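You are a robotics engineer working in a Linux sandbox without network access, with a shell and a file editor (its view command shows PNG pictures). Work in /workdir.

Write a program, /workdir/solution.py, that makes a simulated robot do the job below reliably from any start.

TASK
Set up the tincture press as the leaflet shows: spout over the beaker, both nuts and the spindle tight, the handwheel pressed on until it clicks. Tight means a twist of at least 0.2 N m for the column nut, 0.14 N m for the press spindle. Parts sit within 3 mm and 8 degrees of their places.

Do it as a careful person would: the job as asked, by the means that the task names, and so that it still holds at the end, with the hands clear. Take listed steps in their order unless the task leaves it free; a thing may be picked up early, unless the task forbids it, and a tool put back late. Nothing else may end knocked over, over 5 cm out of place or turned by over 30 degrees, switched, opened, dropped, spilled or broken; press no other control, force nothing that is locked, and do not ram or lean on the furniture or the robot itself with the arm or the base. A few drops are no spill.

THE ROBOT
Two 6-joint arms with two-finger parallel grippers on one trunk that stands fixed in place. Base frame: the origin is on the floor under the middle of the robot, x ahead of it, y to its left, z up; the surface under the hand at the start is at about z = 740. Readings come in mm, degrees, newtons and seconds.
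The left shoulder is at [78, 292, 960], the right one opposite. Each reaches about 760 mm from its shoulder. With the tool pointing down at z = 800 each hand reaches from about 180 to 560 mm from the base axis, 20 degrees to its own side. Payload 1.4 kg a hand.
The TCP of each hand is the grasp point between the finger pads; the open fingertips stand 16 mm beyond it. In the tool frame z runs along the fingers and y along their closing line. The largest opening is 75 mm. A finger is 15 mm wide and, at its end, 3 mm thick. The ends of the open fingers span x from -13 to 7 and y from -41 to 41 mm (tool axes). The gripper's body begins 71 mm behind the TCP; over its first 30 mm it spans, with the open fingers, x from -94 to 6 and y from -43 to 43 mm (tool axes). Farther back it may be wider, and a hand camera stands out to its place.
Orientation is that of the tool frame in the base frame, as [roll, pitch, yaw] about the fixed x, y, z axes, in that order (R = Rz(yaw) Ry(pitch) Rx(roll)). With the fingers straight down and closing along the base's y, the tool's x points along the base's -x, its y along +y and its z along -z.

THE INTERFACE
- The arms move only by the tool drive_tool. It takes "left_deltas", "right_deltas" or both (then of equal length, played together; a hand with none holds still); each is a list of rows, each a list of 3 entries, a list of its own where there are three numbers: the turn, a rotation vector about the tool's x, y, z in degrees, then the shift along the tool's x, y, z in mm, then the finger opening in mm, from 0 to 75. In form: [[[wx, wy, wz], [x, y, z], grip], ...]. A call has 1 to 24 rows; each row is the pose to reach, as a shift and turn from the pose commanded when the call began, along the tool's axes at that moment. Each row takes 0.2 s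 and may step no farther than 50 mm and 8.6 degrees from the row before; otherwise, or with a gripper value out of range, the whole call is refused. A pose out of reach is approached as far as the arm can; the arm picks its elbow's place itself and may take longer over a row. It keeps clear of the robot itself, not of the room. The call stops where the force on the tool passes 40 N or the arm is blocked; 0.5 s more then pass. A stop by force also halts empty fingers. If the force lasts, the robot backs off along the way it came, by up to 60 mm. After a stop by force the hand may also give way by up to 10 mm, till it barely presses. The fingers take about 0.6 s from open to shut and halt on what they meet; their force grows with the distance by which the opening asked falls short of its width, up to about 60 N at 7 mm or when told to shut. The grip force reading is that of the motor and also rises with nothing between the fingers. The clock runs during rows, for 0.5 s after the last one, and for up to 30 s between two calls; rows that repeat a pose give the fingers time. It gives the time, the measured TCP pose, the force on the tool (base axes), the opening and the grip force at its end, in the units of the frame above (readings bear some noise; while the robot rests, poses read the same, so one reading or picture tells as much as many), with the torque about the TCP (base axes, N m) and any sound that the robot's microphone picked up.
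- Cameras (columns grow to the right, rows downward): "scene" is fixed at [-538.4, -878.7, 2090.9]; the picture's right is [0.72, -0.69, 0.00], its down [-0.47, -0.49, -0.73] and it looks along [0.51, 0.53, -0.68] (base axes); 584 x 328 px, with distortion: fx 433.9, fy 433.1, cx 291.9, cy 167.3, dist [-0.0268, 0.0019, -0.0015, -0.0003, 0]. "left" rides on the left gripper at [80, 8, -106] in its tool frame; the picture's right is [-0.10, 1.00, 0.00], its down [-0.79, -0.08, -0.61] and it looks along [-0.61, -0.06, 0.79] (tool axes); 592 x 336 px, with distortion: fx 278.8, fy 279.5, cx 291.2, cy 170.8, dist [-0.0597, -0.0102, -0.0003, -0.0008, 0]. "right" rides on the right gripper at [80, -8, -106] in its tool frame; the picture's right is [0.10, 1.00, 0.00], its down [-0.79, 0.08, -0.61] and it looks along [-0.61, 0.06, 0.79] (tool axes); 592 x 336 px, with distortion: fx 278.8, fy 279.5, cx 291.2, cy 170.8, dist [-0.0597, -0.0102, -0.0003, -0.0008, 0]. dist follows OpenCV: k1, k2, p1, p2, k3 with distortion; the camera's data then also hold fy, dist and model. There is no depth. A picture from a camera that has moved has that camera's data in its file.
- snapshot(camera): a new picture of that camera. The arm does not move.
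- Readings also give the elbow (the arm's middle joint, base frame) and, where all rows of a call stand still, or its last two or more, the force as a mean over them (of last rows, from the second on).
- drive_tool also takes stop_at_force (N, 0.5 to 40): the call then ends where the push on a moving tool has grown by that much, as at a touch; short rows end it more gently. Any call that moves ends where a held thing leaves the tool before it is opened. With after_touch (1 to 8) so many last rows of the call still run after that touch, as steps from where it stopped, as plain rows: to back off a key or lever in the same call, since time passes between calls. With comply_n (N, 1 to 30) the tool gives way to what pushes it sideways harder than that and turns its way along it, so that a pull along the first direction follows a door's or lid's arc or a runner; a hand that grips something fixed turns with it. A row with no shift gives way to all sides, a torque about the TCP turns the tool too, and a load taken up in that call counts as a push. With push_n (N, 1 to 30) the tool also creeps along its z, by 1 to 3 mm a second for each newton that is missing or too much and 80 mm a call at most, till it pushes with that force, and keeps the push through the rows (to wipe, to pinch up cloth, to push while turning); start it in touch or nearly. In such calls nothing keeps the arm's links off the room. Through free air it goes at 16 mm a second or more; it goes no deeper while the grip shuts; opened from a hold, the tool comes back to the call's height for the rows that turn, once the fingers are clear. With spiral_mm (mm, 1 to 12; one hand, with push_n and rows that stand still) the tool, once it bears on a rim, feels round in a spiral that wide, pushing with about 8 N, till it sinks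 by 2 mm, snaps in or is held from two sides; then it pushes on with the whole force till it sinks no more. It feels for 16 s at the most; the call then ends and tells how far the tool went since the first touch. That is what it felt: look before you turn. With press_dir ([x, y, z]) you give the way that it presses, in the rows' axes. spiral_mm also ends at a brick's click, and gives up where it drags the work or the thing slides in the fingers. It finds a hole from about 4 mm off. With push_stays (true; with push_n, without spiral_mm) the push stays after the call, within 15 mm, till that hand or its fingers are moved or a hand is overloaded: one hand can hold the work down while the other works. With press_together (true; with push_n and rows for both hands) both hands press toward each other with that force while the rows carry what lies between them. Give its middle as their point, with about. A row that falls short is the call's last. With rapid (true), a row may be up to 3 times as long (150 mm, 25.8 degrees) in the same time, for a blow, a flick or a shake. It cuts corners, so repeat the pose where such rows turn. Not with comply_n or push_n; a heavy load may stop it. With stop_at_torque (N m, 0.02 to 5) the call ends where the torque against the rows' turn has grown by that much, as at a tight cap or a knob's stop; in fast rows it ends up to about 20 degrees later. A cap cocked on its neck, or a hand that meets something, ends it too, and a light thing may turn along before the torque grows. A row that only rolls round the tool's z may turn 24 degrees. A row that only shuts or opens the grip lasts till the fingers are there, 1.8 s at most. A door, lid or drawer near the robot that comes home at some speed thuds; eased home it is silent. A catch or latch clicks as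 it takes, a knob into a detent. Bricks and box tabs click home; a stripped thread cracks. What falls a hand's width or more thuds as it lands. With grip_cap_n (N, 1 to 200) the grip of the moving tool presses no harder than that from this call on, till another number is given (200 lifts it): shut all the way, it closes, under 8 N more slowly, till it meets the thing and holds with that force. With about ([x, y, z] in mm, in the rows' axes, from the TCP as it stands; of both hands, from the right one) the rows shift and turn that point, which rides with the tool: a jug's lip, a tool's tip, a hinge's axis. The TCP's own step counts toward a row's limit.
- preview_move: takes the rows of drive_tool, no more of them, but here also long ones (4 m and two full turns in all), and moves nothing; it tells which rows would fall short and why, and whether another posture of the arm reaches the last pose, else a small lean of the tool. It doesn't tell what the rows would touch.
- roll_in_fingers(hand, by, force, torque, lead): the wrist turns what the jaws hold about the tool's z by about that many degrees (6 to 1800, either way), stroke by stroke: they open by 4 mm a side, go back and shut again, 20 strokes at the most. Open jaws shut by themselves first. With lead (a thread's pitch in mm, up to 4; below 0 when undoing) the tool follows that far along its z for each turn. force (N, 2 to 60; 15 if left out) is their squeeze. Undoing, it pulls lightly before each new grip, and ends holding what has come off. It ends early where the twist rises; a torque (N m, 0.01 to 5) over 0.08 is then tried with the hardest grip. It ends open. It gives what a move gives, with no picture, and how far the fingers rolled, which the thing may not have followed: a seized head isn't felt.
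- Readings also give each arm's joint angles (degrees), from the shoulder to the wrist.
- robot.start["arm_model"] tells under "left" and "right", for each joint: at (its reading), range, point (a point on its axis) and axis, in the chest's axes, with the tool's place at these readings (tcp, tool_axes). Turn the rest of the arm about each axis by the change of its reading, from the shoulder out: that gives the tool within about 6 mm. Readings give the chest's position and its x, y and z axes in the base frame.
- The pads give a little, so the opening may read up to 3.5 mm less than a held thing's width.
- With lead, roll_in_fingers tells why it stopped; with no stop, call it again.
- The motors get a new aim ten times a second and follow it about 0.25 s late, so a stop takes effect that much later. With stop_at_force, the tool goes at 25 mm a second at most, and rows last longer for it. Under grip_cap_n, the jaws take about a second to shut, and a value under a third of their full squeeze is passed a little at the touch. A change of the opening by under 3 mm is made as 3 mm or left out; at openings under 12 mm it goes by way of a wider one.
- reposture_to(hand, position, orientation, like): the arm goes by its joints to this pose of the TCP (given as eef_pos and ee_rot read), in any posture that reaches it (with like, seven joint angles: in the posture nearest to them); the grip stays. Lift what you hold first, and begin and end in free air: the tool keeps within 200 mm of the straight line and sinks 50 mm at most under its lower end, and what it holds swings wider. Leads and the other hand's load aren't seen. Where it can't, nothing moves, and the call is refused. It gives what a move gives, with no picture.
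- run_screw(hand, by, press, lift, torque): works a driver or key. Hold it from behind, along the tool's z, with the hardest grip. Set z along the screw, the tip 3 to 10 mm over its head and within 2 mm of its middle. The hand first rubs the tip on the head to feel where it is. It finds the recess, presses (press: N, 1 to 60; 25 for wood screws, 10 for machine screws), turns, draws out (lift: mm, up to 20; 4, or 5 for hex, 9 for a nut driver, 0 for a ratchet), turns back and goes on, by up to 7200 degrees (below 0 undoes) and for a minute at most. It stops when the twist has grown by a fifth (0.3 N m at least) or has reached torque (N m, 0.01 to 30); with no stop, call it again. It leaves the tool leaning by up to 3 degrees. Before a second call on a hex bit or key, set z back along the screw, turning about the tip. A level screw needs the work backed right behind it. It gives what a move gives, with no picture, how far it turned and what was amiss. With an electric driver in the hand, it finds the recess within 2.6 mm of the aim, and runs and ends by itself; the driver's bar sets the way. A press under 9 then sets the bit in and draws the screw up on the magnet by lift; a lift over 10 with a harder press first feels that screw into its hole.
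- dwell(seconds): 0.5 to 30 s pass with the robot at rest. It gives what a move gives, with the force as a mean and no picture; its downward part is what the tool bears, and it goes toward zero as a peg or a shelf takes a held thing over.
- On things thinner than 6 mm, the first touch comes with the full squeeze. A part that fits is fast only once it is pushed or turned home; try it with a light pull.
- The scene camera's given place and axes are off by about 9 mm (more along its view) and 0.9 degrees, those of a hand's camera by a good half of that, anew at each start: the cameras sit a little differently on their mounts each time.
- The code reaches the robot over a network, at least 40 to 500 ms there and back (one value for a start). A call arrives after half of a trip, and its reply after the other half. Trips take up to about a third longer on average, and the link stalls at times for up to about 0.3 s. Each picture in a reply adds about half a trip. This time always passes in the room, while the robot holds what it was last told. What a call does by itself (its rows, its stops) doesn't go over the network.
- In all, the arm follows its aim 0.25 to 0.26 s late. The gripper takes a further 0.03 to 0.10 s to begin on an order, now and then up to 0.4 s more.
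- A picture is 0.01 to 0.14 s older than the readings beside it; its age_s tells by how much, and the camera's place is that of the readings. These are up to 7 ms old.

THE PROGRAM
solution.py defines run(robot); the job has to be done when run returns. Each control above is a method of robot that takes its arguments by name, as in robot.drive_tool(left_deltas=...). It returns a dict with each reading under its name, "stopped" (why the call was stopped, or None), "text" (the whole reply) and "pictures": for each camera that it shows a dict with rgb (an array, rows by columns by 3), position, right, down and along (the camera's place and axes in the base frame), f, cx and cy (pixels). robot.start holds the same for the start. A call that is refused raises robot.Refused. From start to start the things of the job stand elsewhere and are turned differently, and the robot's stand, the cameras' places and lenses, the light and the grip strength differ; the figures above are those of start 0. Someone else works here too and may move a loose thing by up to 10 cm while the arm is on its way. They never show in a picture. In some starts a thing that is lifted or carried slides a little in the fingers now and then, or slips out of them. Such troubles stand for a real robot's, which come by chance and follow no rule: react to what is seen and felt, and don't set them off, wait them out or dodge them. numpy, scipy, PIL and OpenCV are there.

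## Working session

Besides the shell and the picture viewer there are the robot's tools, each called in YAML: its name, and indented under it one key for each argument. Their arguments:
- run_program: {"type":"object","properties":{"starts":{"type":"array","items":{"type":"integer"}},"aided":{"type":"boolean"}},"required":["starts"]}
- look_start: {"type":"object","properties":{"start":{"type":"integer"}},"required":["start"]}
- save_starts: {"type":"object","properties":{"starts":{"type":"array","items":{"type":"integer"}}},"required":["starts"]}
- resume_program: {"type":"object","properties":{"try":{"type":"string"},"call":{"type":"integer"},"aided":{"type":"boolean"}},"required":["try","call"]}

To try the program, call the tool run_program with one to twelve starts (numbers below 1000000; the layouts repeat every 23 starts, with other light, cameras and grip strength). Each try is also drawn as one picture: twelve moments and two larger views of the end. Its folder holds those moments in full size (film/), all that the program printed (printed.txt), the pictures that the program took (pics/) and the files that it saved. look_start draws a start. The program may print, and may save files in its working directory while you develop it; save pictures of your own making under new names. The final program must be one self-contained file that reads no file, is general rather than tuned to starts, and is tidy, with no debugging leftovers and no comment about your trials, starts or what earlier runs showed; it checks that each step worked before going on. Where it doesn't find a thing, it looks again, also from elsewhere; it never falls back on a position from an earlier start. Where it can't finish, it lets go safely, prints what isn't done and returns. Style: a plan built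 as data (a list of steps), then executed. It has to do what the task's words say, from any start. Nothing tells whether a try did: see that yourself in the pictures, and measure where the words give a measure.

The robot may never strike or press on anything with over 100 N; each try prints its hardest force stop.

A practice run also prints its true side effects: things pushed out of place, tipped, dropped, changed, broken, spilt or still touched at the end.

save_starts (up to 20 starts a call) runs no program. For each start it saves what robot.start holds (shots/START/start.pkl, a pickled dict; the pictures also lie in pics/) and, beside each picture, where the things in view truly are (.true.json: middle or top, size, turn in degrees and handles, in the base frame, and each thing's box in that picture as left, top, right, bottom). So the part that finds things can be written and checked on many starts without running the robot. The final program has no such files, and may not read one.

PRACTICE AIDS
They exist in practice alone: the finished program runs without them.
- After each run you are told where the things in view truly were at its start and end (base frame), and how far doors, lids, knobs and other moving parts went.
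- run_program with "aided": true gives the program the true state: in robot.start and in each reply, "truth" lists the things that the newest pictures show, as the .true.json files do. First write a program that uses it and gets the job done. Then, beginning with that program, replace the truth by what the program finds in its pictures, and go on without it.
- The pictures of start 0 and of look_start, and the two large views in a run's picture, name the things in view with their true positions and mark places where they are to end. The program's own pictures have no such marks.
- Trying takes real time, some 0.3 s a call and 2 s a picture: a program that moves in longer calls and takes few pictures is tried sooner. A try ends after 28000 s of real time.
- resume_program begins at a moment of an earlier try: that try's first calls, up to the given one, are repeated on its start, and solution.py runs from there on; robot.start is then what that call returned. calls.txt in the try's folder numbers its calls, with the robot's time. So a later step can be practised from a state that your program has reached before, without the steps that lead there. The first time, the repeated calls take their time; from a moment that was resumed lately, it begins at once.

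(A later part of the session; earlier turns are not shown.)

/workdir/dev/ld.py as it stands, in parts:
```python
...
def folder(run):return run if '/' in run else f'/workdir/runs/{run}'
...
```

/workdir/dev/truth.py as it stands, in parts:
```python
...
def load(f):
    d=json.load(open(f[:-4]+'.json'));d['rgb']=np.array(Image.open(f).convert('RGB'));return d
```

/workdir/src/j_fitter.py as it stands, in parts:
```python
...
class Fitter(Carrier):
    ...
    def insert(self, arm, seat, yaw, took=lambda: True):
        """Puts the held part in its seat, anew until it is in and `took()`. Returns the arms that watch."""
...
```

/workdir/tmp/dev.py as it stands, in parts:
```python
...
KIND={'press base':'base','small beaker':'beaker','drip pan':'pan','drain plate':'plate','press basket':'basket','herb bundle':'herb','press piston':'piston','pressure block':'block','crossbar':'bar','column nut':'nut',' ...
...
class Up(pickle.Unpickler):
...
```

```bash
cd /workdir && cat src/i_carrier.py dev/exp.py
```

```text
# ---------------------------------------------------------------- taking, setting down and drawing over the table

RELAY = 1.5  # the cost of setting a part down and taking it up once more
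STEP = 15.0
# Points on top of the low parts where a fingertip can draw them along.
TOUCH_POINTS = {"bar": ((0, 0, 22), (-72, 0, 17.8), (72, 0, 17.8)), "plate": ((0, 0, 10),), "nut": ((0, 0, 14),),
                "wheel": ((0, 0, 18),), "block": ((0, 0, 24),), "piston": ((0, 0, 29.5),), "pan": ((0, 0, 10),),
                "spindle": ((-12.8, 0, 67.5),), "herb": ((0, 0, 47),)}


@dataclass
class Haul:
    """A way to draw a part over the table: by which of its points, with which hand pose, and through which poses."""
    cost: float
    point: np.ndarray
    path: np.ndarray
    in_the_way: list
    arm: Arm = None
    hand: np.ndarray = None


class Carrier(Scout):
    """Moves parts about on the table and gets them into the right hand."""

    def __init__(self, robot):
        super().__init__(robot)
        self.whim, self.chance, self.waiting = 0.0, np.random.default_rng(0), set()

    def best(self, costs, whim=0.0):
        """The index of the least cost; after a setback, of one of the lesser ones."""
        if np.isinf(costs.min(initial=np.inf)):
            raise Setback("the arms cannot get there")
        return best_of(costs + (self.whim + whim) * self.chance.random(costs.shape))

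    def see_held(self, arm, eyes, *others, slip=1.0):
        """Updates how the held part lies in the fingers, with a wider search if it has swung or slid."""
        thing = arm.held
        if arm.empty:
            raise Setback(f"the {thing.kind} slipped out of the fingers")
        self.belief.let_slip(thing, slip)
        self.see(eyes, *others, thing)
        if thing.support < 0.5:
            swings = [pose(rot_y(angle), [0, 0, 8 + slide]) @ pose(p=[0, 0, -8]) @ thing.local
                      for angle in span(24, 6) for slide in (0, 5)]
            self.belief.let_slip(thing, 2)
            if any(self.belief.match(view, thing, 0.6, swings) >= 0.6 for view in self.views):
                return True
        return thing.support >= 0.4

    def grasp(self, arm, thing, grip):
        """Takes up the part that the hand hovers over. Tells whether it was still there."""
        handling, lift = HANDLING[thing.kind], 20 if thing.parent is None else 35
        arm.glide(backed_off(thing.pose @ grip, 22))
        self.see([arm], thing)
        if thing.support < 0.25:
            self.withdraw(arm, 48)
            return False
        arm.glide(thing.pose @ grip, speed=8)
        if norm(arm.pose[:3, 3] - (thing.pose @ grip)[:3, 3]) > 2:
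            arm.settle(thing.pose @ grip)
        self.see([arm], thing)
        if norm(arm.pose[:3, 3] - (thing.pose @ grip)[:3, 3]) > 4.5:
            raise Setback(f"the hand did not get to the {thing.kind}")
        arm.jaws(0, 5, grip_cap_n=handling.force)
        local = inverse(arm.pose) @ thing.pose
        if not handling.fits(arm.opening):
            arm.jaws(handling.coming(thing))
            raise Setback(f"the jaws missed the {thing.kind}")
        local[1, 3] = inverse(grip)[1, 3]
        self.belief.put(thing, arm, local, (1.5, 1.5, 1, 2, 2, 2))
        arm.held = thing
        arm.glide(raised(arm.pose, lift), backed_off(raised(arm.pose, lift), 50 - lift), speed=15)
        self.see_held(arm, [arm])
        return True

    def take(self, thing, onward):
        """Takes a part with the arm and grip that suit best; `onward()` gives, per arm and grip, the cost of going on."""
        handling, moves = HANDLING[thing.kind], 0
        if thing not in self.things and not self.search(thing, [], IN_REACH):
            raise Setback(f"the {thing.kind} is nowhere to be seen")
        for attempt in range(10):
            places = likenesses(thing.kind, thing.pose)
            costs = np.array([self.room.table_costs(arm.side, thing, places, handling.grips) for arm in self.arms])
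            if costs.min() > 4.5 and thing.parent is None and moves < 6 and self.free_up(thing):
                moves += 1
                continue
            a, k, g = self.best(costs + onward(costs.min(1))[:, None], max(attempt - moves - 1, 0))
            arm, grip = self.arms[a], inverse(thing.pose) @ places[k] @ handling.grips[g]
            self.make_way(arm)
            self.travel(arm, backed_off(thing.pose @ grip, 70), handling.coming(thing))
            if self.confirm(arm, thing) and self.grasp(arm, thing, grip):
                return arm
        raise Setback(f"the {thing.kind} could not be taken")

    def let_go(self, arm, parent, T, spread):
        """Opens the jaws on the held part, which then stands at T, and draws the hand back."""
        thing = arm.held
        arm.jaws(HANDLING[thing.kind].loose, 3)
        self.belief.put(thing, parent, T if parent is None else inverse(parent.pose) @ T, spread)
        arm.held = None
        self.withdraw(arm, 30)

    def set_down(self, arm, places, extra):
        """Sets the held part down in the one of those poses that suits best, given an extra cost for each."""
        thing = arm.held
        place = places[self.best(self.room.table_costs(arm.side, thing, places, inverse(thing.local)[None])[..., 0] + extra)]
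        self.make_way(arm)
        self.travel(arm, raised(place @ inverse(thing.local), 30))
        self.see_held(arm, [arm])
        arm.bear([place @ inverse(thing.local)], thing.local[:3, 3], -1.5 * UP, speed=8, shake=1.2)
        arm.relax()
        self.let_go(arm, None, pose(place[:3, :3], [*thing.position[:2], place[2, 3]]), doubt_on_table(thing.kind, 3))
        self.see([arm], thing)

    def nearest_side(self, thing):
        return min(SIGN, key=lambda side: reach_of(side, thing.middle))

    def fetch(self, thing, seating):
        """Gets a part into a hand that can seat it, if need be by way of the table. `seating` prices an arm's grips."""
        grips = HANDLING[thing.kind].grips
        direct = np.array([seating(arm.side, grips) for arm in self.arms])
        alike = 1 if thing.kind == "spindle" else min(24, len(HANDLING[thing.kind].turns))

        def relays():
            places, crowding = self.room.stops(thing)
            there = np.array([self.room.table_costs(arm.side, thing, places, grips) for arm in self.arms])
            later = (there + direct[:, None, None]).min((0, 3)).reshape(-1, alike, 24 // alike).min(1)
            return places, there, np.tile(later, alike) + crowding + RELAY

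        def onward(taking):
            if (taking + direct).min() < taking.min() + direct.min() + RELAY:
                return direct
            _, there, later = relays()
            return np.minimum(direct, (there + later[..., None]).min((1, 2), initial=np.inf))

        for relayed in range(4):
            arm = thing.parent if isinstance(thing.parent, Arm) else self.take(thing, onward)
            grip = inverse(thing.local)[None]
            cost = seating(arm.side, grip)[0] - relayed
            if cost < direct.min() + RELAY:
                return arm
            places, _, later = relays()
            if cost < (self.room.table_costs(arm.side, thing, places, grip)[..., 0] + later).min(initial=np.inf):
                return arm
            self.set_down(arm, places, later)
        raise Setback(f"no grip on the {thing.kind} suits its seat")

    def put_aside(self, thing, keep_off):
        places, crowding = self.room.stops(thing, [keep_off])
        there = np.array([self.room.table_costs(arm.side, thing, places, HANDLING[thing.kind].grips) for arm in self.arms])
        arm = self.take(thing, lambda _: (there + crowding[..., None]).min((1, 2), initial=np.inf))
        self.set_down(arm, places, crowding + np.min([reach_of(side, places[..., 3]) for side in SIGN], 0) / 400)

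    def holds(self, thing):
        """Points by which a part can be drawn, each with hand poses and their extra costs."""
        if thing is self.base:
            heights = (75, 95, 115, 135)
            grips = np.vstack([pinch(height, 8, PITCHES[4::2]) for height in heights])
            for at in COLUMNS:
                hands = (thing.pose @ pose(rot_z(ANY_TURN[::2]), [*at, 0]))[:, None] @ grips
                yield np.r_[at, 110], hands.reshape(-1, 4, 4), np.tile(np.repeat(heights, len(grips) // 4) / 60, 24)
        for point in np.array(TOUCH_POINTS.get(thing.kind, ()), float):
            hands = pokes(apply(thing.pose, point) + UP, ANY_TURN, [0, 15, 30, 40, 45, 50, 55, 59, 62], [0, 90, -90])
            yield point, hands, (180 - tilt_of(hands)) / 40

    def plan_haul(self, thing, merit, worth):
        """The best way to draw a part to where `merit` is low, if it costs less than `worth`."""
        opening, foot, hauls, starts = 34 if thing is self.base else 0, foot_of(thing), [], {}
        maps = {other: apart_from(other.skin) for other in self.room.standing(thing)}
        movable = [other for other in maps if self.can_take(other)]
        lengths = STEP * np.arange(1, 21)
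        for point, hands, extra in self.holds(thing):
            places = [thing.pose]
            for _ in lengths:
                places.append(drawn(thing.shape, places[-1], point, STEP * heading(np.arange(0, 360, 10.0))))
            places = np.stack(places[1:], 1)
            off_table = on_map(self.room.off_table, apply(places, np.array([thing.shape.middle, point]))).max(-1) > -15
            astray = self.room.outside(apply(places, foot)).max(-1) > 30
            costs = merit(places) + lengths / 400 + np.where(np.cumsum(off_table | astray, 1) > 0, np.inf, 0)
            met = {}
            for other, gaps in maps.items():
                now, gap = on_map(gaps, apply(thing.pose, foot)).min() - 3, on_map(gaps, apply(places, foot)).min(-1)
                met[other] = np.cumsum(gap < np.minimum(now, 8 + 0.07 * lengths), 1) > 0
                met[other] |= (gap < min(now, 0.22 * thing.shape.height)) & (other in movable)
                costs = costs + np.where(met[other], RELAY if other in movable else np.inf, 0)
            extra = extra + self.whim * self.chance.random(len(hands))
            starts[tuple(point)] = [(hands, extra + self.room.costs(
                arm.side, [hands, backed_off(hands, 20), backed_off(hands, 50)], opening)) for arm in self.arms]
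            hauls += [Haul(costs[way, step], point, places[way, :step + 1], [other for other in met if met[other][way, step]])
                      for way, step in np.argwhere(costs < worth)]
        hauls.sort(key=lambda haul: haul.cost)
        best, before = Haul(np.inf, None, None, []), thing.local
        least = min(costs.min() for each in starts.values() for _, costs in each) if starts else np.inf
        for haul in hauls[:40] + hauls[40:400:6]:
            for arm, (hands, costs) in zip(self.arms, starts[tuple(haul.point)]):
                kept = np.flatnonzero(haul.cost + costs < best.cost)
                costs = costs[kept]
                for thing.local in haul.path[[-1, len(haul.path) // 2]]:
                    there = shifted(hands[kept], apply(thing.local, haul.point) - apply(before, haul.point))
                    costs = costs + 0.5 * self.room.costs(arm.side, [there, backed_off(there, 35)], opening, haul.in_the_way)
                thing.local = before
                if haul.cost + costs.min(initial=np.inf) < best.cost:
                    best = replace(haul, cost=haul.cost + costs.min(), arm=arm, hand=hands[kept[costs.argmin()]])
        return best if best.cost < least + worth + 1 else None

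    def can_take(self, thing):
        """Whether a part is within easy reach and not itself waiting for room."""
        if thing.kind not in HANDLING or thing in self.waiting:
            return False
        hands = likenesses(thing.kind, thing.pose)[:, None] @ HANDLING[thing.kind].grips
        return any((awkwardness(side, hands)[tilt_of(hands) > 124] < 1.5).any() for side in SIGN)

    def haul(self, thing, merit, worth):
        """Clears the way and draws a part along, if a way is worth it. Tells whether one was."""
        for _ in range(8):
            haul = self.plan_haul(thing, merit, worth)
            if haul is None:
                return False
            if haul.in_the_way:
                swept = apart_from(apply(np.vstack([thing.pose[None], haul.path]), foot_of(thing)).reshape(-1, 3))
                self.put_aside(min(haul.in_the_way, key=lambda other: other.middle[0]), swept - 15 - thing.shape.height / 7)
                continue
            hold = inverse(thing.pose) @ haul.hand
            self.make_way(haul.arm, haul.path[len(haul.path) // 2][:3, 3])
            self.travel(haul.arm, backed_off(haul.hand, 50), 34 if thing is self.base else 0)
            if self.see([haul.arm], thing) if thing is self.base else self.confirm(haul.arm, thing):
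                self.drag(haul.arm, thing, haul.point, thing.pose @ hold, apply(haul.path[-1], haul.point))
                return True
            self.search(thing, self.views, norm(CELLS - thing.middle[:2]) < 130)
        raise Setback(f"the way for the {thing.kind} could not be cleared")

    def drag(self, arm, thing, point, hand, to):
        """Pinches the base by a column, or presses a fingertip on a part, and draws that point to a place."""
        way, tip = (to - apply(thing.pose, point)) * [1, 1, 0], apply(inverse(hand) @ thing.pose, point)
        arm.settle(hand, speed=8)
        if thing is self.base:
            force = 6 * unit(way)
            arm.jaws(0, 4, grip_cap_n=30)
        else:
            force = (2 + 0.5 * HANDLING[thing.kind].weight) * unit(way) - 4 * UP
            arm.bear([hand], tip, -4 * UP)
        eyes, going = [arm.other, arm] if thing is self.base else [arm], True
        for share in np.linspace(0, 1, 1 + math.ceil(norm(way) / 45))[1:]:
            before = apply(arm.pose, tip)
            try:
                arm.bear([shifted(hand, share * way)], tip, force, speed=8)
            except Stop:
                going = False
            T = drawn(thing.shape, thing.pose, point, (apply(arm.pose, tip) - before) * [1, 1, 0])
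            self.belief.put(thing, None, T, doubt_on_table(thing.kind, 5))
            self.belief.loosen(arm.stance, PLAY)
            guesses = [turned(T, angle, apply(T, point)) for angle in span(24, 6)]
            if not (self.see(eyes, thing, guesses=guesses) and going):
                break
        arm.relax()
        if thing is self.base:
            arm.jaws(34)
        self.withdraw(arm, 45)
        self.belief.loosen(thing, doubt_on_table(thing.kind, 3))
        self.see(eyes, thing)
        if thing is self.base:
            self.belief.loosen(thing, doubt_on_table(thing.kind, 7))
            self.examine(thing.middle, 380, thing)
        if thing.support < 0.55:
            self.search(thing, self.views, norm(CELLS - thing.middle[:2]) < 130)

    def free_up(self, thing):
        """Draws a part nearer, or else takes away what stands before it. Tells whether there was a way to."""
        if not self.can_take(thing) and self.draw_near(thing):
            return True
        back = (shoulder(self.nearest_side(thing)) - thing.middle) * [1, 1, 0]
        lane = apart_from(np.vstack([thing.skin, thing.skin + unit(back) * np.clip(norm(back) - 450, 0, 170)])) - 45
        near = [other for other in self.room.standing(thing) if on_map(lane, other.skin).min() < 0 and self.can_take(other)]
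        if not near:
            return self.draw_near(thing)
        self.waiting.add(thing)
        try:
            self.put_aside(min(near, key=lambda other: on_map(lane, other.skin).min() - other.shape.height), lane)
        finally:
            self.waiting.remove(thing)
        return True

    def draw_near(self, thing):
        """Draws a part that no hand can take to where one can."""
        grips = HANDLING[thing.kind].grips
        spins = pose()[None] if thing.kind == "spindle" else HANDLING[thing.kind].spins[::1 + len(HANDLING[thing.kind].turns) // 16]
        hands = (spins[:, None] @ grips[::2]).reshape(-1, 4, 4)
        crowd = np.min([apart_from(other.skin) for other in self.room.standing(thing)], 0)

        def merit(places):
            tries = places[..., None, :, :] @ hands
            ease = np.min([awkwardness(side, tries) + ((180 - tilt_of(tries)) / 40) ** 2 for side in SIGN], (0, -1))
            return ease + 3 * np.exp(-on_map(crowd, apply(places, foot_of(thing))).min(-1).clip(0, None) / 15)

        return self.haul(thing, merit, 7)


import pickle,traceback,time,os
np.set_printoptions(precision=1,suppress=True,linewidth=250)
KIND={'press base':'base','small beaker':'beaker','drip pan':'pan','drain plate':'plate','press basket':'basket','herb bundle':'herb','press piston':'piston','pressure block':'block','crossbar':'bar','column nut':'nut','press spindle':'spindle','handwheel':'wheel','screw rest':'rest'}
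OUT=open('notes.txt','w')
class W: tag='';w=None;r=None;depth=0;keep=True;steps=None;resume=None
def note(*a): print(f'{W.r.n:4d} {W.r.t:4.0f}'+' '*W.depth,*a,file=OUT,flush=True)
class Spy:
    def __init__(s,r): s.r=r;s.start=r.start;s.Refused=r.Refused;s.n=0;s.t=0;s.last=[];s.rep=r.start;s.see(r.start)
    def see(s,rep):
        tr=rep.get('truth') or []
        if isinstance(tr,dict):tr=tr.get('things',[])
        s.last=[t for t in tr if t['name'] in KIND] or s.last
    def __getattr__(s,name):
        def f(**k):
            rep=getattr(s.r,name)(**k);s.n+=1;s.see(rep);s.t=rep.get('time_s',s.t)
            if name!='snapshot':s.rep=rep
            extra=[l for l in rep['text'].split('\n') if l and not l.startswith(('left','right','time_s','chest'))]
            if extra and name!='snapshot':note('#',name,' | '.join(extra)[:300])
            return rep
        return f
class Pk(pickle.Pickler):
    def persistent_id(s,o):
        if isinstance(o,type) and globals().get(o.__name__) is o:return ('c',o.__name__)
        if isinstance(o,Link):return ('l',o.clicks)
    def reducer_override(s,o):
        if isinstance(o,View):return (object.__new__,(View,),{k:v for k,v in vars(o).items() if k not in('rgb','image','free_depth','edge_maps')})
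        if isinstance(o,np.ndarray) and o.dtype==np.float32 and o.size>30000:return (np.float32,(o.astype(np.float16),))
        return NotImplemented
class Up(pickle.Unpickler):
    def persistent_load(s,p):
        if p[0]=='c':return globals()[p[1]]
        if s.link is not None:s.link.clicks=p[1]
        return s.link
def keep(name):
    if W.keep:
        with open(name,'wb') as f:Pk(f,4).dump(dict(w=W.w,n=W.r.n,truth=W.r.last,tag=W.tag,seats=getattr(W,'seats',None)))
def tell(t):
    c=t.middle if t.kind!='pan' else apply(t.pose,np.array([0,-11.6,11]));tr=sorted([x for x in W.r.last if KIND[x['name']]==t.kind],key=lambda x:norm(x['centre']-c))
    return f'{t.kind} s{t.support:.2f} '+(f"e{(c-tr[0]['centre']).round().astype(int)} z{tr[0]['centre'][2]-740:.0f} t{tilt_of(t.pose):.0f}/{tr[0]['tilt']}"+(f" y{wrap(yaw_of(t.pose)-tr[0]['yaw']):.0f}" if t.kind in('pan','base') else '') if tr else f'{t.middle.round()}')
def brief(o):
    if isinstance(o,Arm):return o.side[0].upper()
    if isinstance(o,(Thing,Seat)):return o.kind
    if o is None:return '-'
    if isinstance(o,(bool,np.bool_,int,str)):return str(o)
    if isinstance(o,float):return f'{o:.1f}'
    if isinstance(o,Haul):return f'haul c{o.cost:.1f} {brief(o.arm)} pt{o.point} pitch{180-tilt_of(o.hand):.0f} to{o.path[-1][:2,3].round()} way{[t.kind for t in o.in_the_way]}'
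    if isinstance(o,np.ndarray) and o.size<=3:return str(o)
    if isinstance(o,np.ndarray) and o.shape==(4,4):return f'{o[:3,3].round()}p{180-tilt_of(o):.0f}'
    if isinstance(o,(list,tuple)) and len(o)<4:return '('+' '.join(map(brief,o))+')'
    return '.'
def traced(cls,name,after=None,before=True):
    f=getattr(cls,name)
    def g(self,*a,**k):
        if before:note(name,*map(brief,a))
        W.depth+=1
        try:r=f(self,*a,**k)
        finally:W.depth-=1
        if after:note('>',name,after(self,r,*a))
        return r
    setattr(cls,name,g)
def rel(w,seat):
    D=inverse(w.place(seat))@seat.thing.pose;return f'rel{D[:3,3]} tilt{tilt_of(D):.1f} yaw{yaw_of(D):.0f} '+tell(seat.thing)
def lagof(a):return f'lag{a.aim+a.sag-a.joints}'
_look=Arm.look
def look(self):
    v=_look(self);v.n=W.r.n;return v
Arm.look=look
_see=Scout.see
def see(self,arms,*wanted,**k):
    r=_see(self,arms,*wanted,**k);keep(f's{W.r.n:04d}.pkl');note('see',*[a.side[0] for a in arms],*[tell(t) for t in dict.fromkeys(wanted)]);return r
Scout.see=see
traced(Scout,'survey',lambda w,r:[a.offset for a in w.arms].__repr__().replace('array','')+' '+'; '.join(tell(t) for t in w.things))
traced(Scout,'search',lambda w,r,t,*a:f'{r} '+tell(t));traced(Scout,'examine');traced(Scout,'confirm',lambda w,r,a,t:f'{r} '+tell(t),False)
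traced(Carrier,'grasp',lambda w,r,a,t,g:f'{r} local{t.local[:3,3]} open{a.opening} pitch{180-tilt_of(a.pose):.0f} '+tell(t))
for n in 'take','set_down','put_aside','draw_near','free_up','let_go':traced(Carrier,n)
traced(Carrier,'plan_haul',lambda w,r,*a:brief(r),False);traced(Carrier,'drag',lambda w,r,a,t,*x:tell(t)+f' at{t.middle.round()} yaw{yaw_of(t.pose):.0f}')
traced(Fitter,'insert',lambda w,r,a,s,*x:f'reach{reach_of(a.side,s.thing.position):.0f} pitch{180-tilt_of(a.pose):.0f}')
traced(Fitter,'touch_down',lambda w,r,a,e,s,*x:rel(w,s),False);traced(Fitter,'ease_down',lambda w,r,a,e,s,*x:f'{r} '+rel(w,s)+' '+lagof(a),False)
_turn=Fitter.turn
def turn(self,arm,*a,**k):
    r=_turn(self,arm,*a,**k);W.tq=W.r.rep[arm.side+'_torque'];return r
Fitter.turn=turn
traced(Fitter,'stack',lambda w,r,s:rel(w,s),False)
traced(Fitter,'stroke',lambda w,r,a,s,T,g,f,l:f'{f-r:.0f}/{f-l:.0f} T{W.tq} '+rel(w,s),False);traced(Fitter,'recover');traced(Fitter,'start_thread')
def succeeds(action,*arguments):
    try:action(*arguments)
    except Setback as e:
        note('SETBACK',e,[f.name for f in traceback.extract_tb(e.__traceback__) if f.name not in('g','succeeds')]);return False
    return True
_carry=carry_out
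def carry_out(fitter,step):
    W.w=fitter;k=W.plan.index(step)
    if W.steps is not None and k not in W.steps:return True
    W.tag=next((a.kind for a in step.arguments if isinstance(a,Seat)),step.action.__name__);keep(f'step{k:02d}.pkl');note('STEP',k,step.says);ok=_carry(fitter,step);note('DONE' if ok else 'FAILED',k,W.tag);return ok
_plan=make_plan
def make_plan():
    W.plan=_plan();W.seats=[s.arguments[0] for s in W.plan if s.arguments and isinstance(s.arguments[0],Seat)];return W.plan
_run=run
def run(robot):
    W.r=Spy(robot)
    try:
        if W.resume is None:_run(W.r)
        else:
            u=Up(open(W.resume,'rb'));u.link=Link(W.r);d=u.load();W.r.n=d['n'];make_plan()
            for s,o in zip(W.seats,d['seats']):s.thing=o.thing
            all(carry_out(d['w'],s) or not s.needed for s in W.plan[int(W.resume[-6:-4]):])
    except Exception:note(traceback.format_exc());print('EXC')
    note('END cpu',round(time.process_time()))
```

```bash
cd /workdir && ls runs | tail -15; cat dev/nt.sh; for s in 0 1 2 3 4 5 7 9 10 11 18 20; do echo "== $s: $(grep -c . runs/020_start$s/notes.txt 2>/dev/null)"; grep -E "SETBACK|FAILED|END" runs/020_start$s/notes.txt | cut -c1-150 | head -14; done
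```

```text
018_start7
019_start0
019_start1
020_start0
020_start1
020_start10
020_start11
020_start18
020_start2
020_start20
020_start3
020_start4
020_start5
020_start7
020_start9
# usage: nt.sh RUN START FROM TO [all]; notes between two call numbers
awk -v a=$3 -v b=$4 '$1>=a && $1<=b' runs/$1_start$2/notes.txt | { if [ -z "$5" ]; then grep -v " see \|  search \|> search\|let_go"; else cat; fi; } | sed 's/^ *\([0-9]*\) *[0-9]* /\1 /;s/  */ /g;s/\[ /[/g;s/\.\]/]/g;s/\. / /g' | cut -c1-${C:-170}
== 0: 512
 201  448 SETBACK no grip on the plate suits its seat ['stack', 'fetch']
 283  602 SETBACK the basket is nowhere to be seen ['stack', 'fetch', 'take', 'confirm']
 363  777 SETBACK the basket is nowhere to be seen ['stack', 'fetch', 'take', 'confirm']
 459  969 SETBACK the basket is nowhere to be seen ['stack', 'fetch', 'take', 'confirm']
 527 1103 SETBACK the basket is nowhere to be seen ['stack', 'fetch', 'take', 'confirm']
 577 1206 SETBACK the basket is nowhere to be seen ['stack', 'fetch', 'take', 'confirm']
 579 1210 FAILED 5 basket
 580 1212 END cpu 310
== 1: 462
 164  297 SETBACK the beaker would not go in ['stack', 'insert']
 410  693 SETBACK the basket is nowhere to be seen ['stack', 'fetch', 'take', 'confirm']
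 506  856 SETBACK the basket is nowhere to be seen ['stack', 'fetch', 'take', 'confirm']
 542  915 SETBACK the basket is nowhere to be seen ['stack', 'fetch', 'take', 'confirm']
 580  979 SETBACK the basket is nowhere to be seen ['stack', 'fetch', 'take', 'confirm']
 620 1055 SETBACK the basket is nowhere to be seen ['stack', 'fetch', 'take', 'confirm']
 622 1058 FAILED 5 basket
 623 1060 END cpu 197
== 2: 468
  69  134 SETBACK the hand did not get to the beaker ['stack', 'fetch', 'take', 'grasp']
 244  390 SETBACK the beaker would not go in ['stack', 'insert']
 265  431 SETBACK the hand did not get to the beaker ['stack', 'fetch', 'take', 'grasp']
 492  866 SETBACK the basket is nowhere to be seen ['stack', 'fetch', 'take', 'confirm']
 530  934 SETBACK the basket is nowhere to be seen ['stack', 'fetch', 'take', 'confirm']
 568 1002 SETBACK the basket is nowhere to be seen ['stack', 'fetch', 'take', 'confirm']
 606 1072 SETBACK the basket is nowhere to be seen ['stack', 'fetch', 'take', 'confirm']
 644 1139 SETBACK the basket is nowhere to be seen ['stack', 'fetch', 'take', 'confirm']
 646 1142 FAILED 5 basket
 647 1145 END cpu 226
== 3: 436
 131  216 SETBACK something holds the arm back ['stack', 'fetch', 'take', 'grasp', 'settle']
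 145  236 SETBACK the hand did not get to the pan ['stack', 'fetch', 'take', 'grasp']
 300  480 SETBACK the basket sits askew ['stack']
 342  544 SETBACK the basket sits askew ['stack']
 381  598 SETBACK the basket sits askew ['stack']
 568  886 SETBACK the arms cannot get there ['stack', 'fetch', 'take', 'best']
 570  891 SETBACK the arms cannot get there ['stack', 'fetch', 'take', 'best']
 572  895 SETBACK the arms cannot get there ['stack', 'fetch', 'take', 'best']
 574  899 SETBACK the arms cannot get there ['stack', 'fetch', 'take', 'best']
 576  903 SETBACK the arms cannot get there ['stack', 'fetch', 'take', 'best']
 578  907 FAILED 10 bar
 580  914 END cpu 137
== 4: 181
 246  492 SETBACK the plate sits askew ['stack']
 250  502 SETBACK the arms cannot get there ['stack', 'fetch', 'take', 'best']
 254  516 SETBACK the arms cannot get there ['stack', 'fetch', 'take', 'best']
 256  521 SETBACK the arms cannot get there ['stack', 'fetch', 'take', 'best']
 258  527 SETBACK the arms cannot get there ['stack', 'fetch', 'take', 'best']
 260  533 FAILED 4 plate
 262  539 END cpu 150
== 5: 225
 202  374 SETBACK the plate sits askew ['stack']
 227  416 SETBACK the plate could not be taken ['stack', 'fetch', 'take']
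 251  452 SETBACK the plate could not be taken ['stack', 'fetch', 'take']
 275  488 SETBACK the plate could not be taken ['stack', 'fetch', 'take']
 299  526 SETBACK the plate could not be taken ['stack', 'fetch', 'take']
 301  529 FAILED 4 plate
 302  531 END cpu 112
== 7: 570
 124  298 SETBACK the hand did not get to the beaker ['stack', 'fetch', 'take', 'grasp']
 321  823 SETBACK the arms cannot get there ['stack', 'fetch', 'take', 'best']
 347  884 SETBACK something holds the arm back ['stack', 'fetch', 'take', 'free_up', 'draw_near', 'haul', 'drag', 'settle']
 389  975 SETBACK the hand did not get to the plate ['stack', 'fetch', 'take', 'grasp']
 474 1149 SETBACK the basket is nowhere to be seen ['stack', 'fetch', 'take', 'confirm']
 512 1223 SETBACK the basket is nowhere to be seen ['stack', 'fetch', 'take', 'confirm']
 550 1296 SETBACK the basket is nowhere to be seen ['stack', 'fetch', 'take', 'confirm']
 588 1368 SETBACK the basket is nowhere to be seen ['stack', 'fetch', 'take', 'confirm']
 626 1443 SETBACK the basket is nowhere to be seen ['stack', 'fetch', 'take', 'confirm']
 628 1447 FAILED 5 basket
 629 1450 END cpu 270
== 9: 453
 200  370 SETBACK the beaker would not go in ['stack', 'insert']
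 313  573 SETBACK the beaker would not go in ['stack', 'insert']
 404  800 SETBACK stopped in row 9 (left hand): the held thing left the tool; the commanded pose is now the measured one ['stack', 'insert', 'travel',
 483 1038 SETBACK the pan is nowhere to be seen ['stack', 'fetch', 'take', 'confirm']
 524 1175 SETBACK the pan is nowhere to be seen ['stack', 'fetch', 'take', 'confirm']
 565 1312 SETBACK the pan is nowhere to be seen ['stack', 'fetch', 'take', 'confirm']
 608 1457 SETBACK the pan is nowhere to be seen ['stack', 'fetch', 'take', 'confirm']
 610 1465 FAILED 3 pan
 611 1467 END cpu 410
== 10: 715
 219  385 SETBACK the beaker would not go in ['stack', 'insert']
 326  548 SETBACK the beaker would not go in ['stack', 'insert']
 512  864 SETBACK the basket sits askew ['stack']
1296 2602 END cpu 229
== 11: 155
 135  296 SETBACK the arms cannot get there ['stack', 'fetch', 'set_down', 'best']
 138  317 SETBACK the arms cannot get there ['recover', 'set_down', 'best']
 141  322 SETBACK the arms cannot get there ['recover', 'set_down', 'best']
 144  326 SETBACK the arms cannot get there ['recover', 'set_down', 'best']
 144  326 SETBACK the arms cannot get there ['stack', 'fetch', 'set_down', 'best']
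 147  349 SETBACK the arms cannot get there ['recover', 'set_down', 'best']
 150  353 SETBACK the arms cannot get there ['recover', 'set_down', 'best']
 153  358 SETBACK the arms cannot get there ['recover', 'set_down', 'best']
 153  358 SETBACK the arms cannot get there ['stack', 'fetch', 'set_down', 'best']
 156  382 SETBACK the arms cannot get there ['recover', 'set_down', 'best']
 159  386 SETBACK the arms cannot get there ['recover', 'set_down', 'best']
 162  391 SETBACK the arms cannot get there ['recover', 'set_down', 'best']
 162  391 SETBACK the arms cannot get there ['stack', 'fetch', 'set_down', 'best']
 165  414 SETBACK the arms cannot get there ['recover', 'set_down', 'best']
== 18: 313
  91  202 SETBACK the hand did not get to the beaker ['stack', 'fetch', 'take', 'grasp']
 108  245 SETBACK stopped in row 13 (left hand): the arm was blocked (forearm on the robot's body); the commanded pose is now the measured one ['stack
 268  602 SETBACK the plate sits askew ['stack']
 272  615 SETBACK the arms cannot get there ['stack', 'fetch', 'take', 'best']
 276  626 SETBACK the arms cannot get there ['stack', 'fetch', 'take', 'best']
 280  637 SETBACK the arms cannot get there ['stack', 'fetch', 'take', 'best']
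 282  644 SETBACK the arms cannot get there ['stack', 'fetch', 'take', 'best']
 284  650 FAILED 4 plate
 286  658 END cpu 124
== 20: 782
  67  136 SETBACK the beaker sits askew ['stack']
 219  414 SETBACK no grip on the plate suits its seat ['stack', 'fetch']
 646 1145 SETBACK the bar sits askew ['stack']
 922 1639 SETBACK the nut would not go in ['screw_on', 'start_thread', 'insert']
 924 1642 SETBACK the arms cannot get there ['recover', 'set_down', 'best']
 926 1646 SETBACK the arms cannot get there ['recover', 'set_down', 'best']
 928 1649 SETBACK the arms cannot get there ['recover', 'set_down', 'best']
1061 1922 SETBACK the nut would not go in ['screw_on', 'start_thread', 'insert']
1063 1926 SETBACK the arms cannot get there ['recover', 'set_down', 'best']
1065 1929 SETBACK the arms cannot get there ['recover', 'set_down', 'best']
1067 1933 SETBACK the arms cannot get there ['recover', 'set_down', 'best']
1185 2181 SETBACK the nut would not go in ['screw_on', 'start_thread', 'insert']
1187 2185 SETBACK the arms cannot get there ['recover', 'set_down', 'best']
1189 2188 SETBACK the arms cannot get there ['recover', 'set_down', 'best']
```

```bash
cd /workdir && sh dev/nt.sh 020 10 690 1300 | awk 'NR<=28 || (NR>=40 && NR<=200)' | cut -c1-140 | grep -v "^[0-9]* # drive_tool stopped" | sed 's/tilt0.0 //' | awk '{ if ($3=="stroke") print $1,$4,$5,$6,$7,$8,$9,$10,$(NF-1),$NF; else print }' | head -120
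```

```text
693 > plan_haul haul c4.1 R pt[72 22 110] pitch40 to[311 -41] way[]
696 drag R base [72 22 110] [463 -32 892]p40 [311.4 -117.1 850 ]
718 examine [332.7 -41.8 842.9] 380 base
721 > drag base s0.72 e[11 -2 1] z102 t0/0 y-1 at[335 -43 843] yaw-119
721 > plan_haul -
721 DONE 9 place_base
721 STEP 10 lay the crossbar on the columns
721 take bar .
721 free_up bar
721 draw_near bar
721 > plan_haul haul c4.3 R pt[0 0 22] pitch15 to[525 -223] way[]
725 > confirm True bar s0.69 e[5 -4 0] z11 t0/0
725 drag R bar [0 0 22] [611 -328 779]p15 [524.6 -223.5 762 ]
738 > drag bar s0.94 e[9 -3 0] z11 t0/0 at[562 -260 751] yaw-86
741 > confirm True bar s0.94 e[8 -4 0] z11 t0/0
741 grasp R bar [4 -0 20]p15
749 > grasp True local[-0.1 0.6 18.9] open30.0 pitch15 bar s0.83 e[9 -4 0] z52 t1/1
749 insert R bar 0
763 > touch_down rel[0 0.5 23.5] tilt0.7 yaw0 bar s0.88 e[10 1 0] z213 t1/1
766 > ease_down True rel[0.2 0.4 0 ] tilt0.6 yaw0 bar s0.73 e[10 2 0] z190 t1/0 lag[-0 0.6 0.8 0 -0.3 -0 ]
766 > insert reach384 pitch14
771 > stack rel[0.5 0.7 -0.4] tilt0.6 yaw0 bar s0.86 e[9 1 1] z189 t1/0
771 DONE 10 bar
771 STEP 11 tighten the first column nut
771 start_thread nut
771 take nut .
774 > confirm True nut s0.96 e[7 -3 0] z7 t0/0
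774 grasp R nut [-5 1 20]p20
866 209/210 T[-0.09, 0.09, 0.1] rel[0.5 -0.1 1.7] z205 t0/0
876 209/210 T[-0.08, 0.07, 0.1] rel[0.2 -0 1 z204 t0/0
884 209/210 T[0.06, 0.07, 0.08] rel[0.4 -0 0.3] z203 t0/0
893 166/210 T[-0.09, 0.11, -0.03] rel[0.2 -0 -0.1] z203 t0/0
898 16/210 T[-0.03, 0.04, -0.17] rel[0.4 0.2 -0.4] z203 t0/0
901 DONE 11 nut
901 STEP 12 tighten the second column nut
901 start_thread nut
901 take nut .
904 > confirm True nut s0.95 e[15 2 0] z7 t0/0
904 grasp L nut [-1 6 20]p25
907 > grasp False local[349 317.5 740 ] open48.3 pitch25 nut s0.00 e[-53 49 0] z7 t0/0
909 > confirm False nut s0.94 e[12 0 0] z7 t0/0
911 > confirm True nut s1.00 e[13 -2 0] z7 t0/0
911 grasp L nut [3 5 20]p25
919 > grasp True local[1.2 -0.5 21.9] open26.2 pitch24 nut s0.94 e[15 -1 -1] z53 t1/0
919 insert L nut 247.5 .
936 > touch_down rel[0.1 0.5 7.8] tilt0.2 yaw-113 nut s0.98 e[10 0 1] z211 t0/2
939 > ease_down True rel[0.1 0.7 7 ] tilt0.3 yaw-112 nut s0.93 e[11 0 1] z210 t0/0 lag[0 0.9 0.4 1 -0.3 -0 ]
943 > insert reach433 pitch25
953 120/120 T[0.17, 0.07, 0.06] rel[0.4 0.3 6.3] z210 t0/0
958 119/120 T[0.17, 0.16, 0.09] rel[0.2 0.4 6.3] z209 t0/0
963 120/120 T[0.05, -0.05, 0.07] rel[-0.4 0 6.2] z209 t0/0
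969 119/120 T[0.23, 0.14, 0.09] rel[0.4 0.2 5.4] z208 t0/0
974 120/120 T[0.18, 0.19, 0.05] rel[0.4 0.4 5 z208 t0/0
979 119/120 T[0.22, 0.16, 0.09] rel[0.1 0.3 4.7] z208 t0/0
984 119/120 T[0.18, 0.14, 0.11] rel[0.3 0.3 4.2] z207 t0/0
990 120/120 T[0.08, -0.06, 0.11] rel[0.4 0.4 4 z207 t0/0
996 120/120 T[0.05, 0.11, 0.1] rel[0.5 0.2 3.5] z206 t0/0
1003 119/120 T[0.23, 0.14, 0.07] rel[0.3 0.3 3.2] z206 t0/0
1010 120/120 T[0.14, -0.07, 0.07] rel[0.4 0.3 2.9] z205 t0/0
1016 120/120 T[0.04, 0.12, 0.08] rel[0 0.1 2.4] z205 t0/0
1023 120/120 T[0.15, 0.07, 0.08] rel[0.2 0.2 1.9] z205 t0/0
1029 120/120 T[0.15, 0.13, 0.09] rel[0.3 0.3 1.6] z204 t0/0
1035 120/120 T[0.09, 0.01, 0.1] rel[0.5 0.2 0.9] z204 t0/0
1041 120/120 T[0.15, 0.1, 0.07] rel[0.4 0.3 0.6] z203 t0/0
1047 118/120 T[0.06, -0.06, 0.41] rel[0.4 0.3 0.2] z203 t0/0
1052 3/120 T[0.04, -0.08, -0.1] rel[0.4 0.2 -0.1] z203 t0/0
1057 7/120 T[0.1, -0.09, 0.0] rel[0.4 0.2 -0.2] z203 t0/0
1060 DONE 12 nut
1060 STEP 13 screw the spindle in tight
1060 start_thread spindle
1060 take spindle .
1063 > confirm True spindle s0.61 e[7 -1 0] z11 t83/83
1063 grasp R spindle [-8 -0 69]p68
1073 > grasp True local[58.1 1.2 33.9] open25.1 pitch16 spindle s0.69 e[9 -1 -2] z60 t82/84
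1073 insert R spindle 187.5 .
1096 > touch_down rel[0.9 -1.1 28.2] tilt1.9 yaw-173 spindle s0.84 e[10 1 0] z234 t2/1
1099 > ease_down True rel[-0 -0.5 19.5] tilt0.7 yaw-173 spindle s0.80 e[11 1 0] z226 t1/0 lag[0.1 0.4 1.2 2.5 1.1 -0.6]
1103 > insert reach386 pitch68
1111 120/120 T[0.03, 0.06, 0.08] rel[-0.4 0.6 17.6] z223 t0/0
1117 120/120 T[0.0, 0.09, 0.09] rel[-0.4 0.6 16.1] z221 t0/0
1123 120/120 T[-0.07, 0.12, 0.08] rel[-0.1 0.6 14.2] z219 t0/0
1129 120/120 T[-0.06, 0.08, 0.06] rel[-0.4 0.6 12.7] z218 t0/0
1135 120/120 T[-0.15, 0.16, 0.09] rel[-0.3 0.5 10.9] z216 t0/0
1141 120/120 T[-0.06, 0.1, 0.09] rel[-0.7 0.8 9.3] z214 t0/0
1147 120/120 T[-0.11, 0.1, 0.08] rel[-0.4 0.4 7.7] z213 t0/0
1154 120/120 T[0.06, -0.03, 0.06] rel[-0.3 0.6 6.1] z211 t0/0
1161 120/120 T[-0.13, 0.1, 0.1] rel[-0.6 0.9 4.5] z209 t0/0
1168 119/120 T[-0.18, 0.16, 0.13] rel[-0.4 0.7 2.7] z208 t0/0
1175 119/120 T[-0.01, 0.13, 0.18] rel[-0.2 0.5 1 z206 t0/0
1181 41/120 T[0.16, 0.03, -0.21] rel[-0.4 0.7 -0.4] z206 t0/0
1189 39/120 T[0.12, 0.01, 0.0] rel[0 0.9 -0.4] z206 t0/0
1197 51/120 T[0.02, 0.12, -0.02] rel[-0 0.7 -0.7] z206 t0/0
1205 41/120 T[0.12, 0.03, -0.11] rel[-0.5 1.2 -0.6] z206 t1/0
1213 43/120 T[0.1, 0.12, -0.12] rel[-0.1 0.9 -0.7] z206 t0/0
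1218 42/120 T[0.11, -0.02, -0.1] rel[-0.1 0.7 -0.7] z206 t0/0
1223 41/120 T[0.12, -0.01, -0.13] rel[-0.1 0.8 -0.8] z206 t0/0
1229 118/120 T[0.03, 0.03, 0.34] rel[0 0.8 -0.6] z206 t0/0
1232 DONE 13 spindle
1232 STEP 14 press the handwheel on until it clicks
1232 take wheel .
1234 > confirm True wheel s0.77 e[7 -2 0] z9 t0/0
1234 grasp R wheel [-5 3 22]p25
1244 > grasp True local[4.2 -0.2 24.4] open56.6 pitch25 wheel s0.86 e[8 -1 0] z54 t1/1
1244 insert R wheel 195.0
1257 > touch_down rel[-0.6 0.6 10.9] tilt0.4 yaw-165 wheel s0.88 e[8 1 -1] z257 t0/1
1260 > ease_down False rel[-0.7 0 11.2] tilt0.3 yaw-165 wheel s0.86 e[8 3 0] z257 t0/2 lag[0.1 1 1.7 0.5 -0 0 ]
1278 > touch_down rel[-0.6 0.2 5.3] tilt1.4 yaw-165 wheel s0.91 e[11 1 0] z251 t1/1
1281 > ease_down True rel[-0.7 0.4 0.3] tilt0.8 yaw-165 wheel s0.95 e[11 0 -1] z247 t1/1 lag[0.1 0.8 0.6 1.3 0.2 0 ]
1281 > insert reach387 pitch26
1286 > stack rel[-0.5 0.3 -0.3] tilt0.4 yaw-165 wheel s0.77 e[11 0 -1] z246 t0/0
1293 # drive_tool heard: snap
1295 DONE 14 wheel
1295 STEP 15 take the hands clear
1296 DONE 15 clear_off
1296 END cpu 229
```

```bash
cd /workdir && cat dev/ld.py | head -60; ls runs/020_start10 | grep -v "^s[0-9]" ; cat runs/020_start10/printed.txt | tail -30 | cut -c1-400
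```

```text
# load saved states of a run: from ld import *; w=state('018_start0',123)
import os;os.environ['OPENBLAS_NUM_THREADS']='1'
import sys,glob,pickle,time;sys.path.insert(0,'/workdir/dev')
_cwd=os.getcwd();os.chdir('/workdir/tmp')
exec(compile(''.join(open(f).read() for f in sorted(glob.glob('/workdir/src/[a-y]_*.py'))),'/workdir/tmp/dev.py','exec'))
_src=open('/workdir/dev/exp.py').read();exec(_src[_src.index('class Up('):_src.index('def keep(')]);os.chdir(_cwd)
from truth import load,KIND
from PIL import Image
np.set_printoptions(precision=2,suppress=True,linewidth=220)
def folder(run):return run if '/' in run else f'/workdir/runs/{run}'
def picfile(run,n):
    snaps=[int(l.split()[0]) for l in open(f'{folder(run)}/calls.txt') if 'snapshot' in l]
    pics=sorted([f for f in glob.glob(f'{folder(run)}/pics/*.png') if 'scene' not in f and not f.split('/')[-1].startswith('000')],key=lambda f:int(f.split('/')[-1].split('_')[0]))
    return pics[snaps.index(n)-len(snaps)]
def state(run,n):
    u=Up(open(f'{folder(run)}/'+(f's{n:04d}.pkl' if isinstance(n,int) else n+'.pkl'),'rb'));u.link=None;d=u.load();w=d['w'];w.truth=d['truth'];w.seats={}
    for s in d['seats'] or ():w.seats[s.kind+('2' if s.kind in w.seats else '')]=s
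    if 'mock' not in run:
        for i,o in enumerate(w.views):
            v=w.views[i]=View(load(picfile(run,o.n)),o.stance);v.cover_robot(v.arm.other.stance)
    return w
def overlay(v,things,S=2,gam=.7,cov=False):
    im=cv2.resize((255*(v.rgb/255.)**gam).astype(np.uint8),None,fx=S,fy=S,interpolation=cv2.INTER_CUBIC)
    if cov:
        for c in cv2.findContours((v.free_depth<FAR).astype(np.uint8),cv2.RETR_LIST,cv2.CHAIN_APPROX_SIMPLE)[0]:cv2.polylines(im,[c*S],True,(255,255,0))
    for t in things:
        P,D,w=v.outline(t,things)
        if not len(P):continue
        T=t.pose;uv,n,m=v.linearise(inverse(v.camera()),apply(T,P),D@T[:3,:3].T);d,c=v.find_edges(uv,n,w,2)
        for p,ok in zip(uv,(c>.2)&(np.abs(d)<1.2)):cv2.circle(im,tuple(((p+.5)*S-.5).round().astype(int).tolist()),1,(0,255,0) if ok else (255,0,0),-1)
    return im[::-1,::-1]
def crop(v,things,at,half=(100,70),S=3):
    u=(v.size-1-v.pixels(at)).round().astype(int);u=np.clip(u,half,v.size-half)
    return overlay(v,things,S)[S*(u[1]-half[1]):S*(u[1]+half[1]),S*(u[0]-half[0]):S*(u[0]+half[0])]
def tile(ims,cols,out='/workdir/tmp/a.png'):
    ims=list(ims)+[0*ims[0]]*(-len(ims)%cols);Image.fromarray(np.vstack([np.hstack(ims[i:i+cols]) for i in range(0,len(ims),cols)])).save(out)
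def plan_view(w,extra=(),S=.6):
    im=np.full((int(800*S),int(1500*S),3),255,np.uint8);f=lambda P:np.c_[(750-P[:,1])*S,(850-P[:,0])*S].round().astype(np.int32)
    for t in w.things:cv2.polylines(im,[cv2.convexHull(f(t.skin))],True,(0,0,0));cv2.putText(im,t.kind,tuple(f(t.middle[None])[0].tolist()),0,.4,(200,0,0))
    for P in extra:cv2.polylines(im,[cv2.convexHull(f(P))],True,(0,160,0))
    for h in SIGN:
        for r in (3,490,615,700):cv2.circle(im,tuple(f(shoulder(h)[None])[0].tolist()),int(r*S),(190,190,255))
    cv2.polylines(im,[cv2.convexHull(f(BODY.skin))],True,(99,99,99));return im
def views_of(run,w,ns):
    out=[]
    for n in ns:
        f=picfile(run,n);p=load(f);arm=w.arms[0 if 'left' in f else 1];v=View(p,Stance(arm,solve(arm.side,picture_pose(p)@inverse(arm.nominal)),75.));v.cover_robot(arm.other.stance);v.n=n;out.append(v)
    return out
def snaps(run,a,b):return [n for n in (int(l.split()[0]) for l in open(f'{folder(run)}/calls.txt') if 'snapshot' in l) if a<=n<=b]
if __name__=='__main__':
    run=sys.argv[1];ims=[]
    for a in sys.argv[2:]:
        n,_,k=a.partition(':');w=state(run,int(n))
        ims+=[crop(v,w.things,(w.seats[k].thing if k in w.seats and w.seats[k].thing else w.part(k)).middle) if k else overlay(v,w.things,1 if len(sys.argv)>4 else 2) for v in w.views]
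    tile(ims,2 if ims[0].shape[1]<700 and len(ims)>1 else 1)
calls.txt
film
film.png
notes.txt
pics
printed.txt
solution.py
step00.pkl
step01.pkl
step02.pkl
step03.pkl
step04.pkl
step05.pkl
step06.pkl
step07.pkl
step08.pkl
step09.pkl
step10.pkl
step11.pkl
step12.pkl
step13.pkl
step14.pkl
step15.pkl
The press is set up.
```

```bash
cd /workdir && cat > tmp/t30.py <<'E'
import sys;sys.path.insert(0,'/workdir/dev')
from ld import *
run,kind,a,b=sys.argv[1],sys.argv[2],int(sys.argv[3]),int(sys.argv[4])
for f in sorted(glob.glob(f'{folder(run)}/s[0-9]*.pkl')):
    n=int(f[-8:-4])
    if a<=n<=b:
        u=Up(open(f,'rb'));u.link=None;d=u.load()
        for t in d['truth']:
            if KIND[t['name']]==kind:print(n,{k:v for k,v in t.items() if k in('centre','yaw','tilt')})
E
python tmp/t30.py 020_start10 spindle 1160 1235; sh dev/nt.sh 020 10 1175 1200 all | cut -c1-200; sed -n 1176,1183p runs/020_start10/calls.txt | cut -c1-200
```

```text
1163 {'centre': [344.0, -51.0, 949.0], 'yaw': 150.0, 'tilt': 0}
1170 {'centre': [344.0, -51.0, 948.0], 'yaw': 30.0, 'tilt': 0}
1177 {'centre': [344.0, -51.0, 946.0], 'yaw': -88.0, 'tilt': 0}
1183 {'centre': [344.0, -51.0, 946.0], 'yaw': -114.0, 'tilt': 0}
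1191 {'centre': [344.0, -51.0, 946.0], 'yaw': -114.0, 'tilt': 0}
1199 {'centre': [344.0, -51.0, 946.0], 'yaw': -114.0, 'tilt': 0}
1207 {'centre': [344.0, -51.0, 946.0], 'yaw': -114.0, 'tilt': 0}
1215 {'centre': [344.0, -51.0, 946.0], 'yaw': -114.0, 'tilt': 0}
1220 {'centre': [344.0, -51.0, 946.0], 'yaw': -114.0, 'tilt': 0}
1225 {'centre': [344.0, -51.0, 946.0], 'yaw': -114.0, 'tilt': 0}
1231 {'centre': [344.0, -51.0, 946.0], 'yaw': -115.0, 'tilt': 0}
1234 {'centre': [344.0, -51.0, 946.0], 'yaw': -115.0, 'tilt': 0}
1175 > stroke 119/120 T[-0.01, 0.13, 0.18] rel[-0.2 0.5 1 ] tilt0.3 yaw90 spindle s0.77 e[10 0 1] z206 t0/0
1177 see r base s0.80 e[10 1 1] z102 t0/0 y-1 spindle s0.81 e[10 0 0] z206 t0/0
1180 # drive_tool stopped in row 16 (right hand): the torque grew by the amount asked; the commanded pose is now the measured one
1181 > stroke 41/120 T[0.16, 0.03, -0.21] rel[-0.4 0.7 -0.4] tilt0.3 yaw90 spindle s0.81 e[10 0 0] z206 t0/0
1183 see r base s0.72 e[10 1 1] z102 t0/0 y-1 spindle s0.79 e[10 0 0] z206 t0/0
1188 # drive_tool stopped in row 15 (right hand): the torque grew by the amount asked; the commanded pose is now the measured one
1189 > stroke 39/120 T[0.12, 0.01, 0.0] rel[0 0.9 -0.4] tilt0.5 yaw90 spindle s0.79 e[10 0 0] z206 t0/0
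1191 see r base s0.93 e[10 1 1] z102 t0/0 y-1 spindle s0.76 e[10 0 0] z206 t0/0
1196 # drive_tool stopped in row 19 (right hand): the torque grew by the amount asked; the commanded pose is now the measured one
1197 > stroke 51/120 T[0.02, 0.12, -0.02] rel[-0 0.7 -0.7] tilt0.2 yaw90 spindle s0.76 e[10 0 0] z206 t0/0
1199 see r base s0.82 e[10 1 1] z102 t0/0 y-1 spindle s0.78 e[10 0 0] z206 t1/0
1176 2345.2 s drive_tool
1177 2345.4 s snapshot
1178 2349.2 s drive_tool
1179 2350.7 s drive_tool
1180 2357.5 s drive_tool
1181 2359.3 s drive_tool
1182 2361.6 s drive_tool
1183 2361.8 s snapshot
```

```bash
cd /workdir && for s in 0 1 2 3 4 5 7 9 10 11 18 20; do d=runs/020_start$s; echo "$s $(wc -l < $d/calls.txt) snaps $(grep -c snapshot $d/calls.txt) $(tail -1 $d/calls.txt | awk '{print $2}') first $(stat -c %y $d/step00.pkl | cut -c12-19) last $(stat -c %y $d/notes.txt | cut -c12-19) film $(stat -c %y $d/film.png | cut -c12-19)"; done; ls -la --time-style=full-iso old/src_020 | head -4; du -sh runs; df -h /workdir | tail -1
```

```text
0 580 snaps 257 1212.2 first 16:05:48 last 17:07:55 film 00:00:00
1 623 snaps 310 1060.4 first 16:06:13 last 17:01:08 film 00:00:00
2 647 snaps 304 1144.8 first 16:05:48 last 17:04:09 film 00:00:00
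3 580 snaps 245 914.0 first 16:06:15 last 16:47:44 film 00:00:00
4 262 snaps 105 539.2 first 16:05:24 last 16:30:18 film 00:00:00
5 302 snaps 134 531.3 first 16:05:48 last 16:33:30 film 00:00:00
7 629 snaps 253 1449.5 first 16:06:11 last 17:10:16 film 00:00:00
9 611 snaps 298 1467.2 first 16:05:24 last 17:05:43 film 00:00:00
10 1296 snaps 524 2601.5 first 16:05:48 last 18:34:57 film 00:00:00
11 176 snaps 58 445.4 first 16:06:11 last 16:26:24 film 00:00:00
18 286 snaps 109 658.3 first 16:05:24 last 16:34:48 film 00:00:00
20 1458 snaps 694 2749.1 first 16:05:24 last 18:39:59 film 00:00:00
total 148
drwxr-xr-x 2 agent agent  4096 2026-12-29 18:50:51.810008990 +0000 .
drwxr-xr-x 9 agent agent  4096 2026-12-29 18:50:51.806447656 +0000 ..
-rw-r--r-- 1 agent agent  5439 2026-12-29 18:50:51.810008990 +0000 a_geometry.py
3.7G	runs
/dev/vda        252G  5.6G   76G   7% /
```

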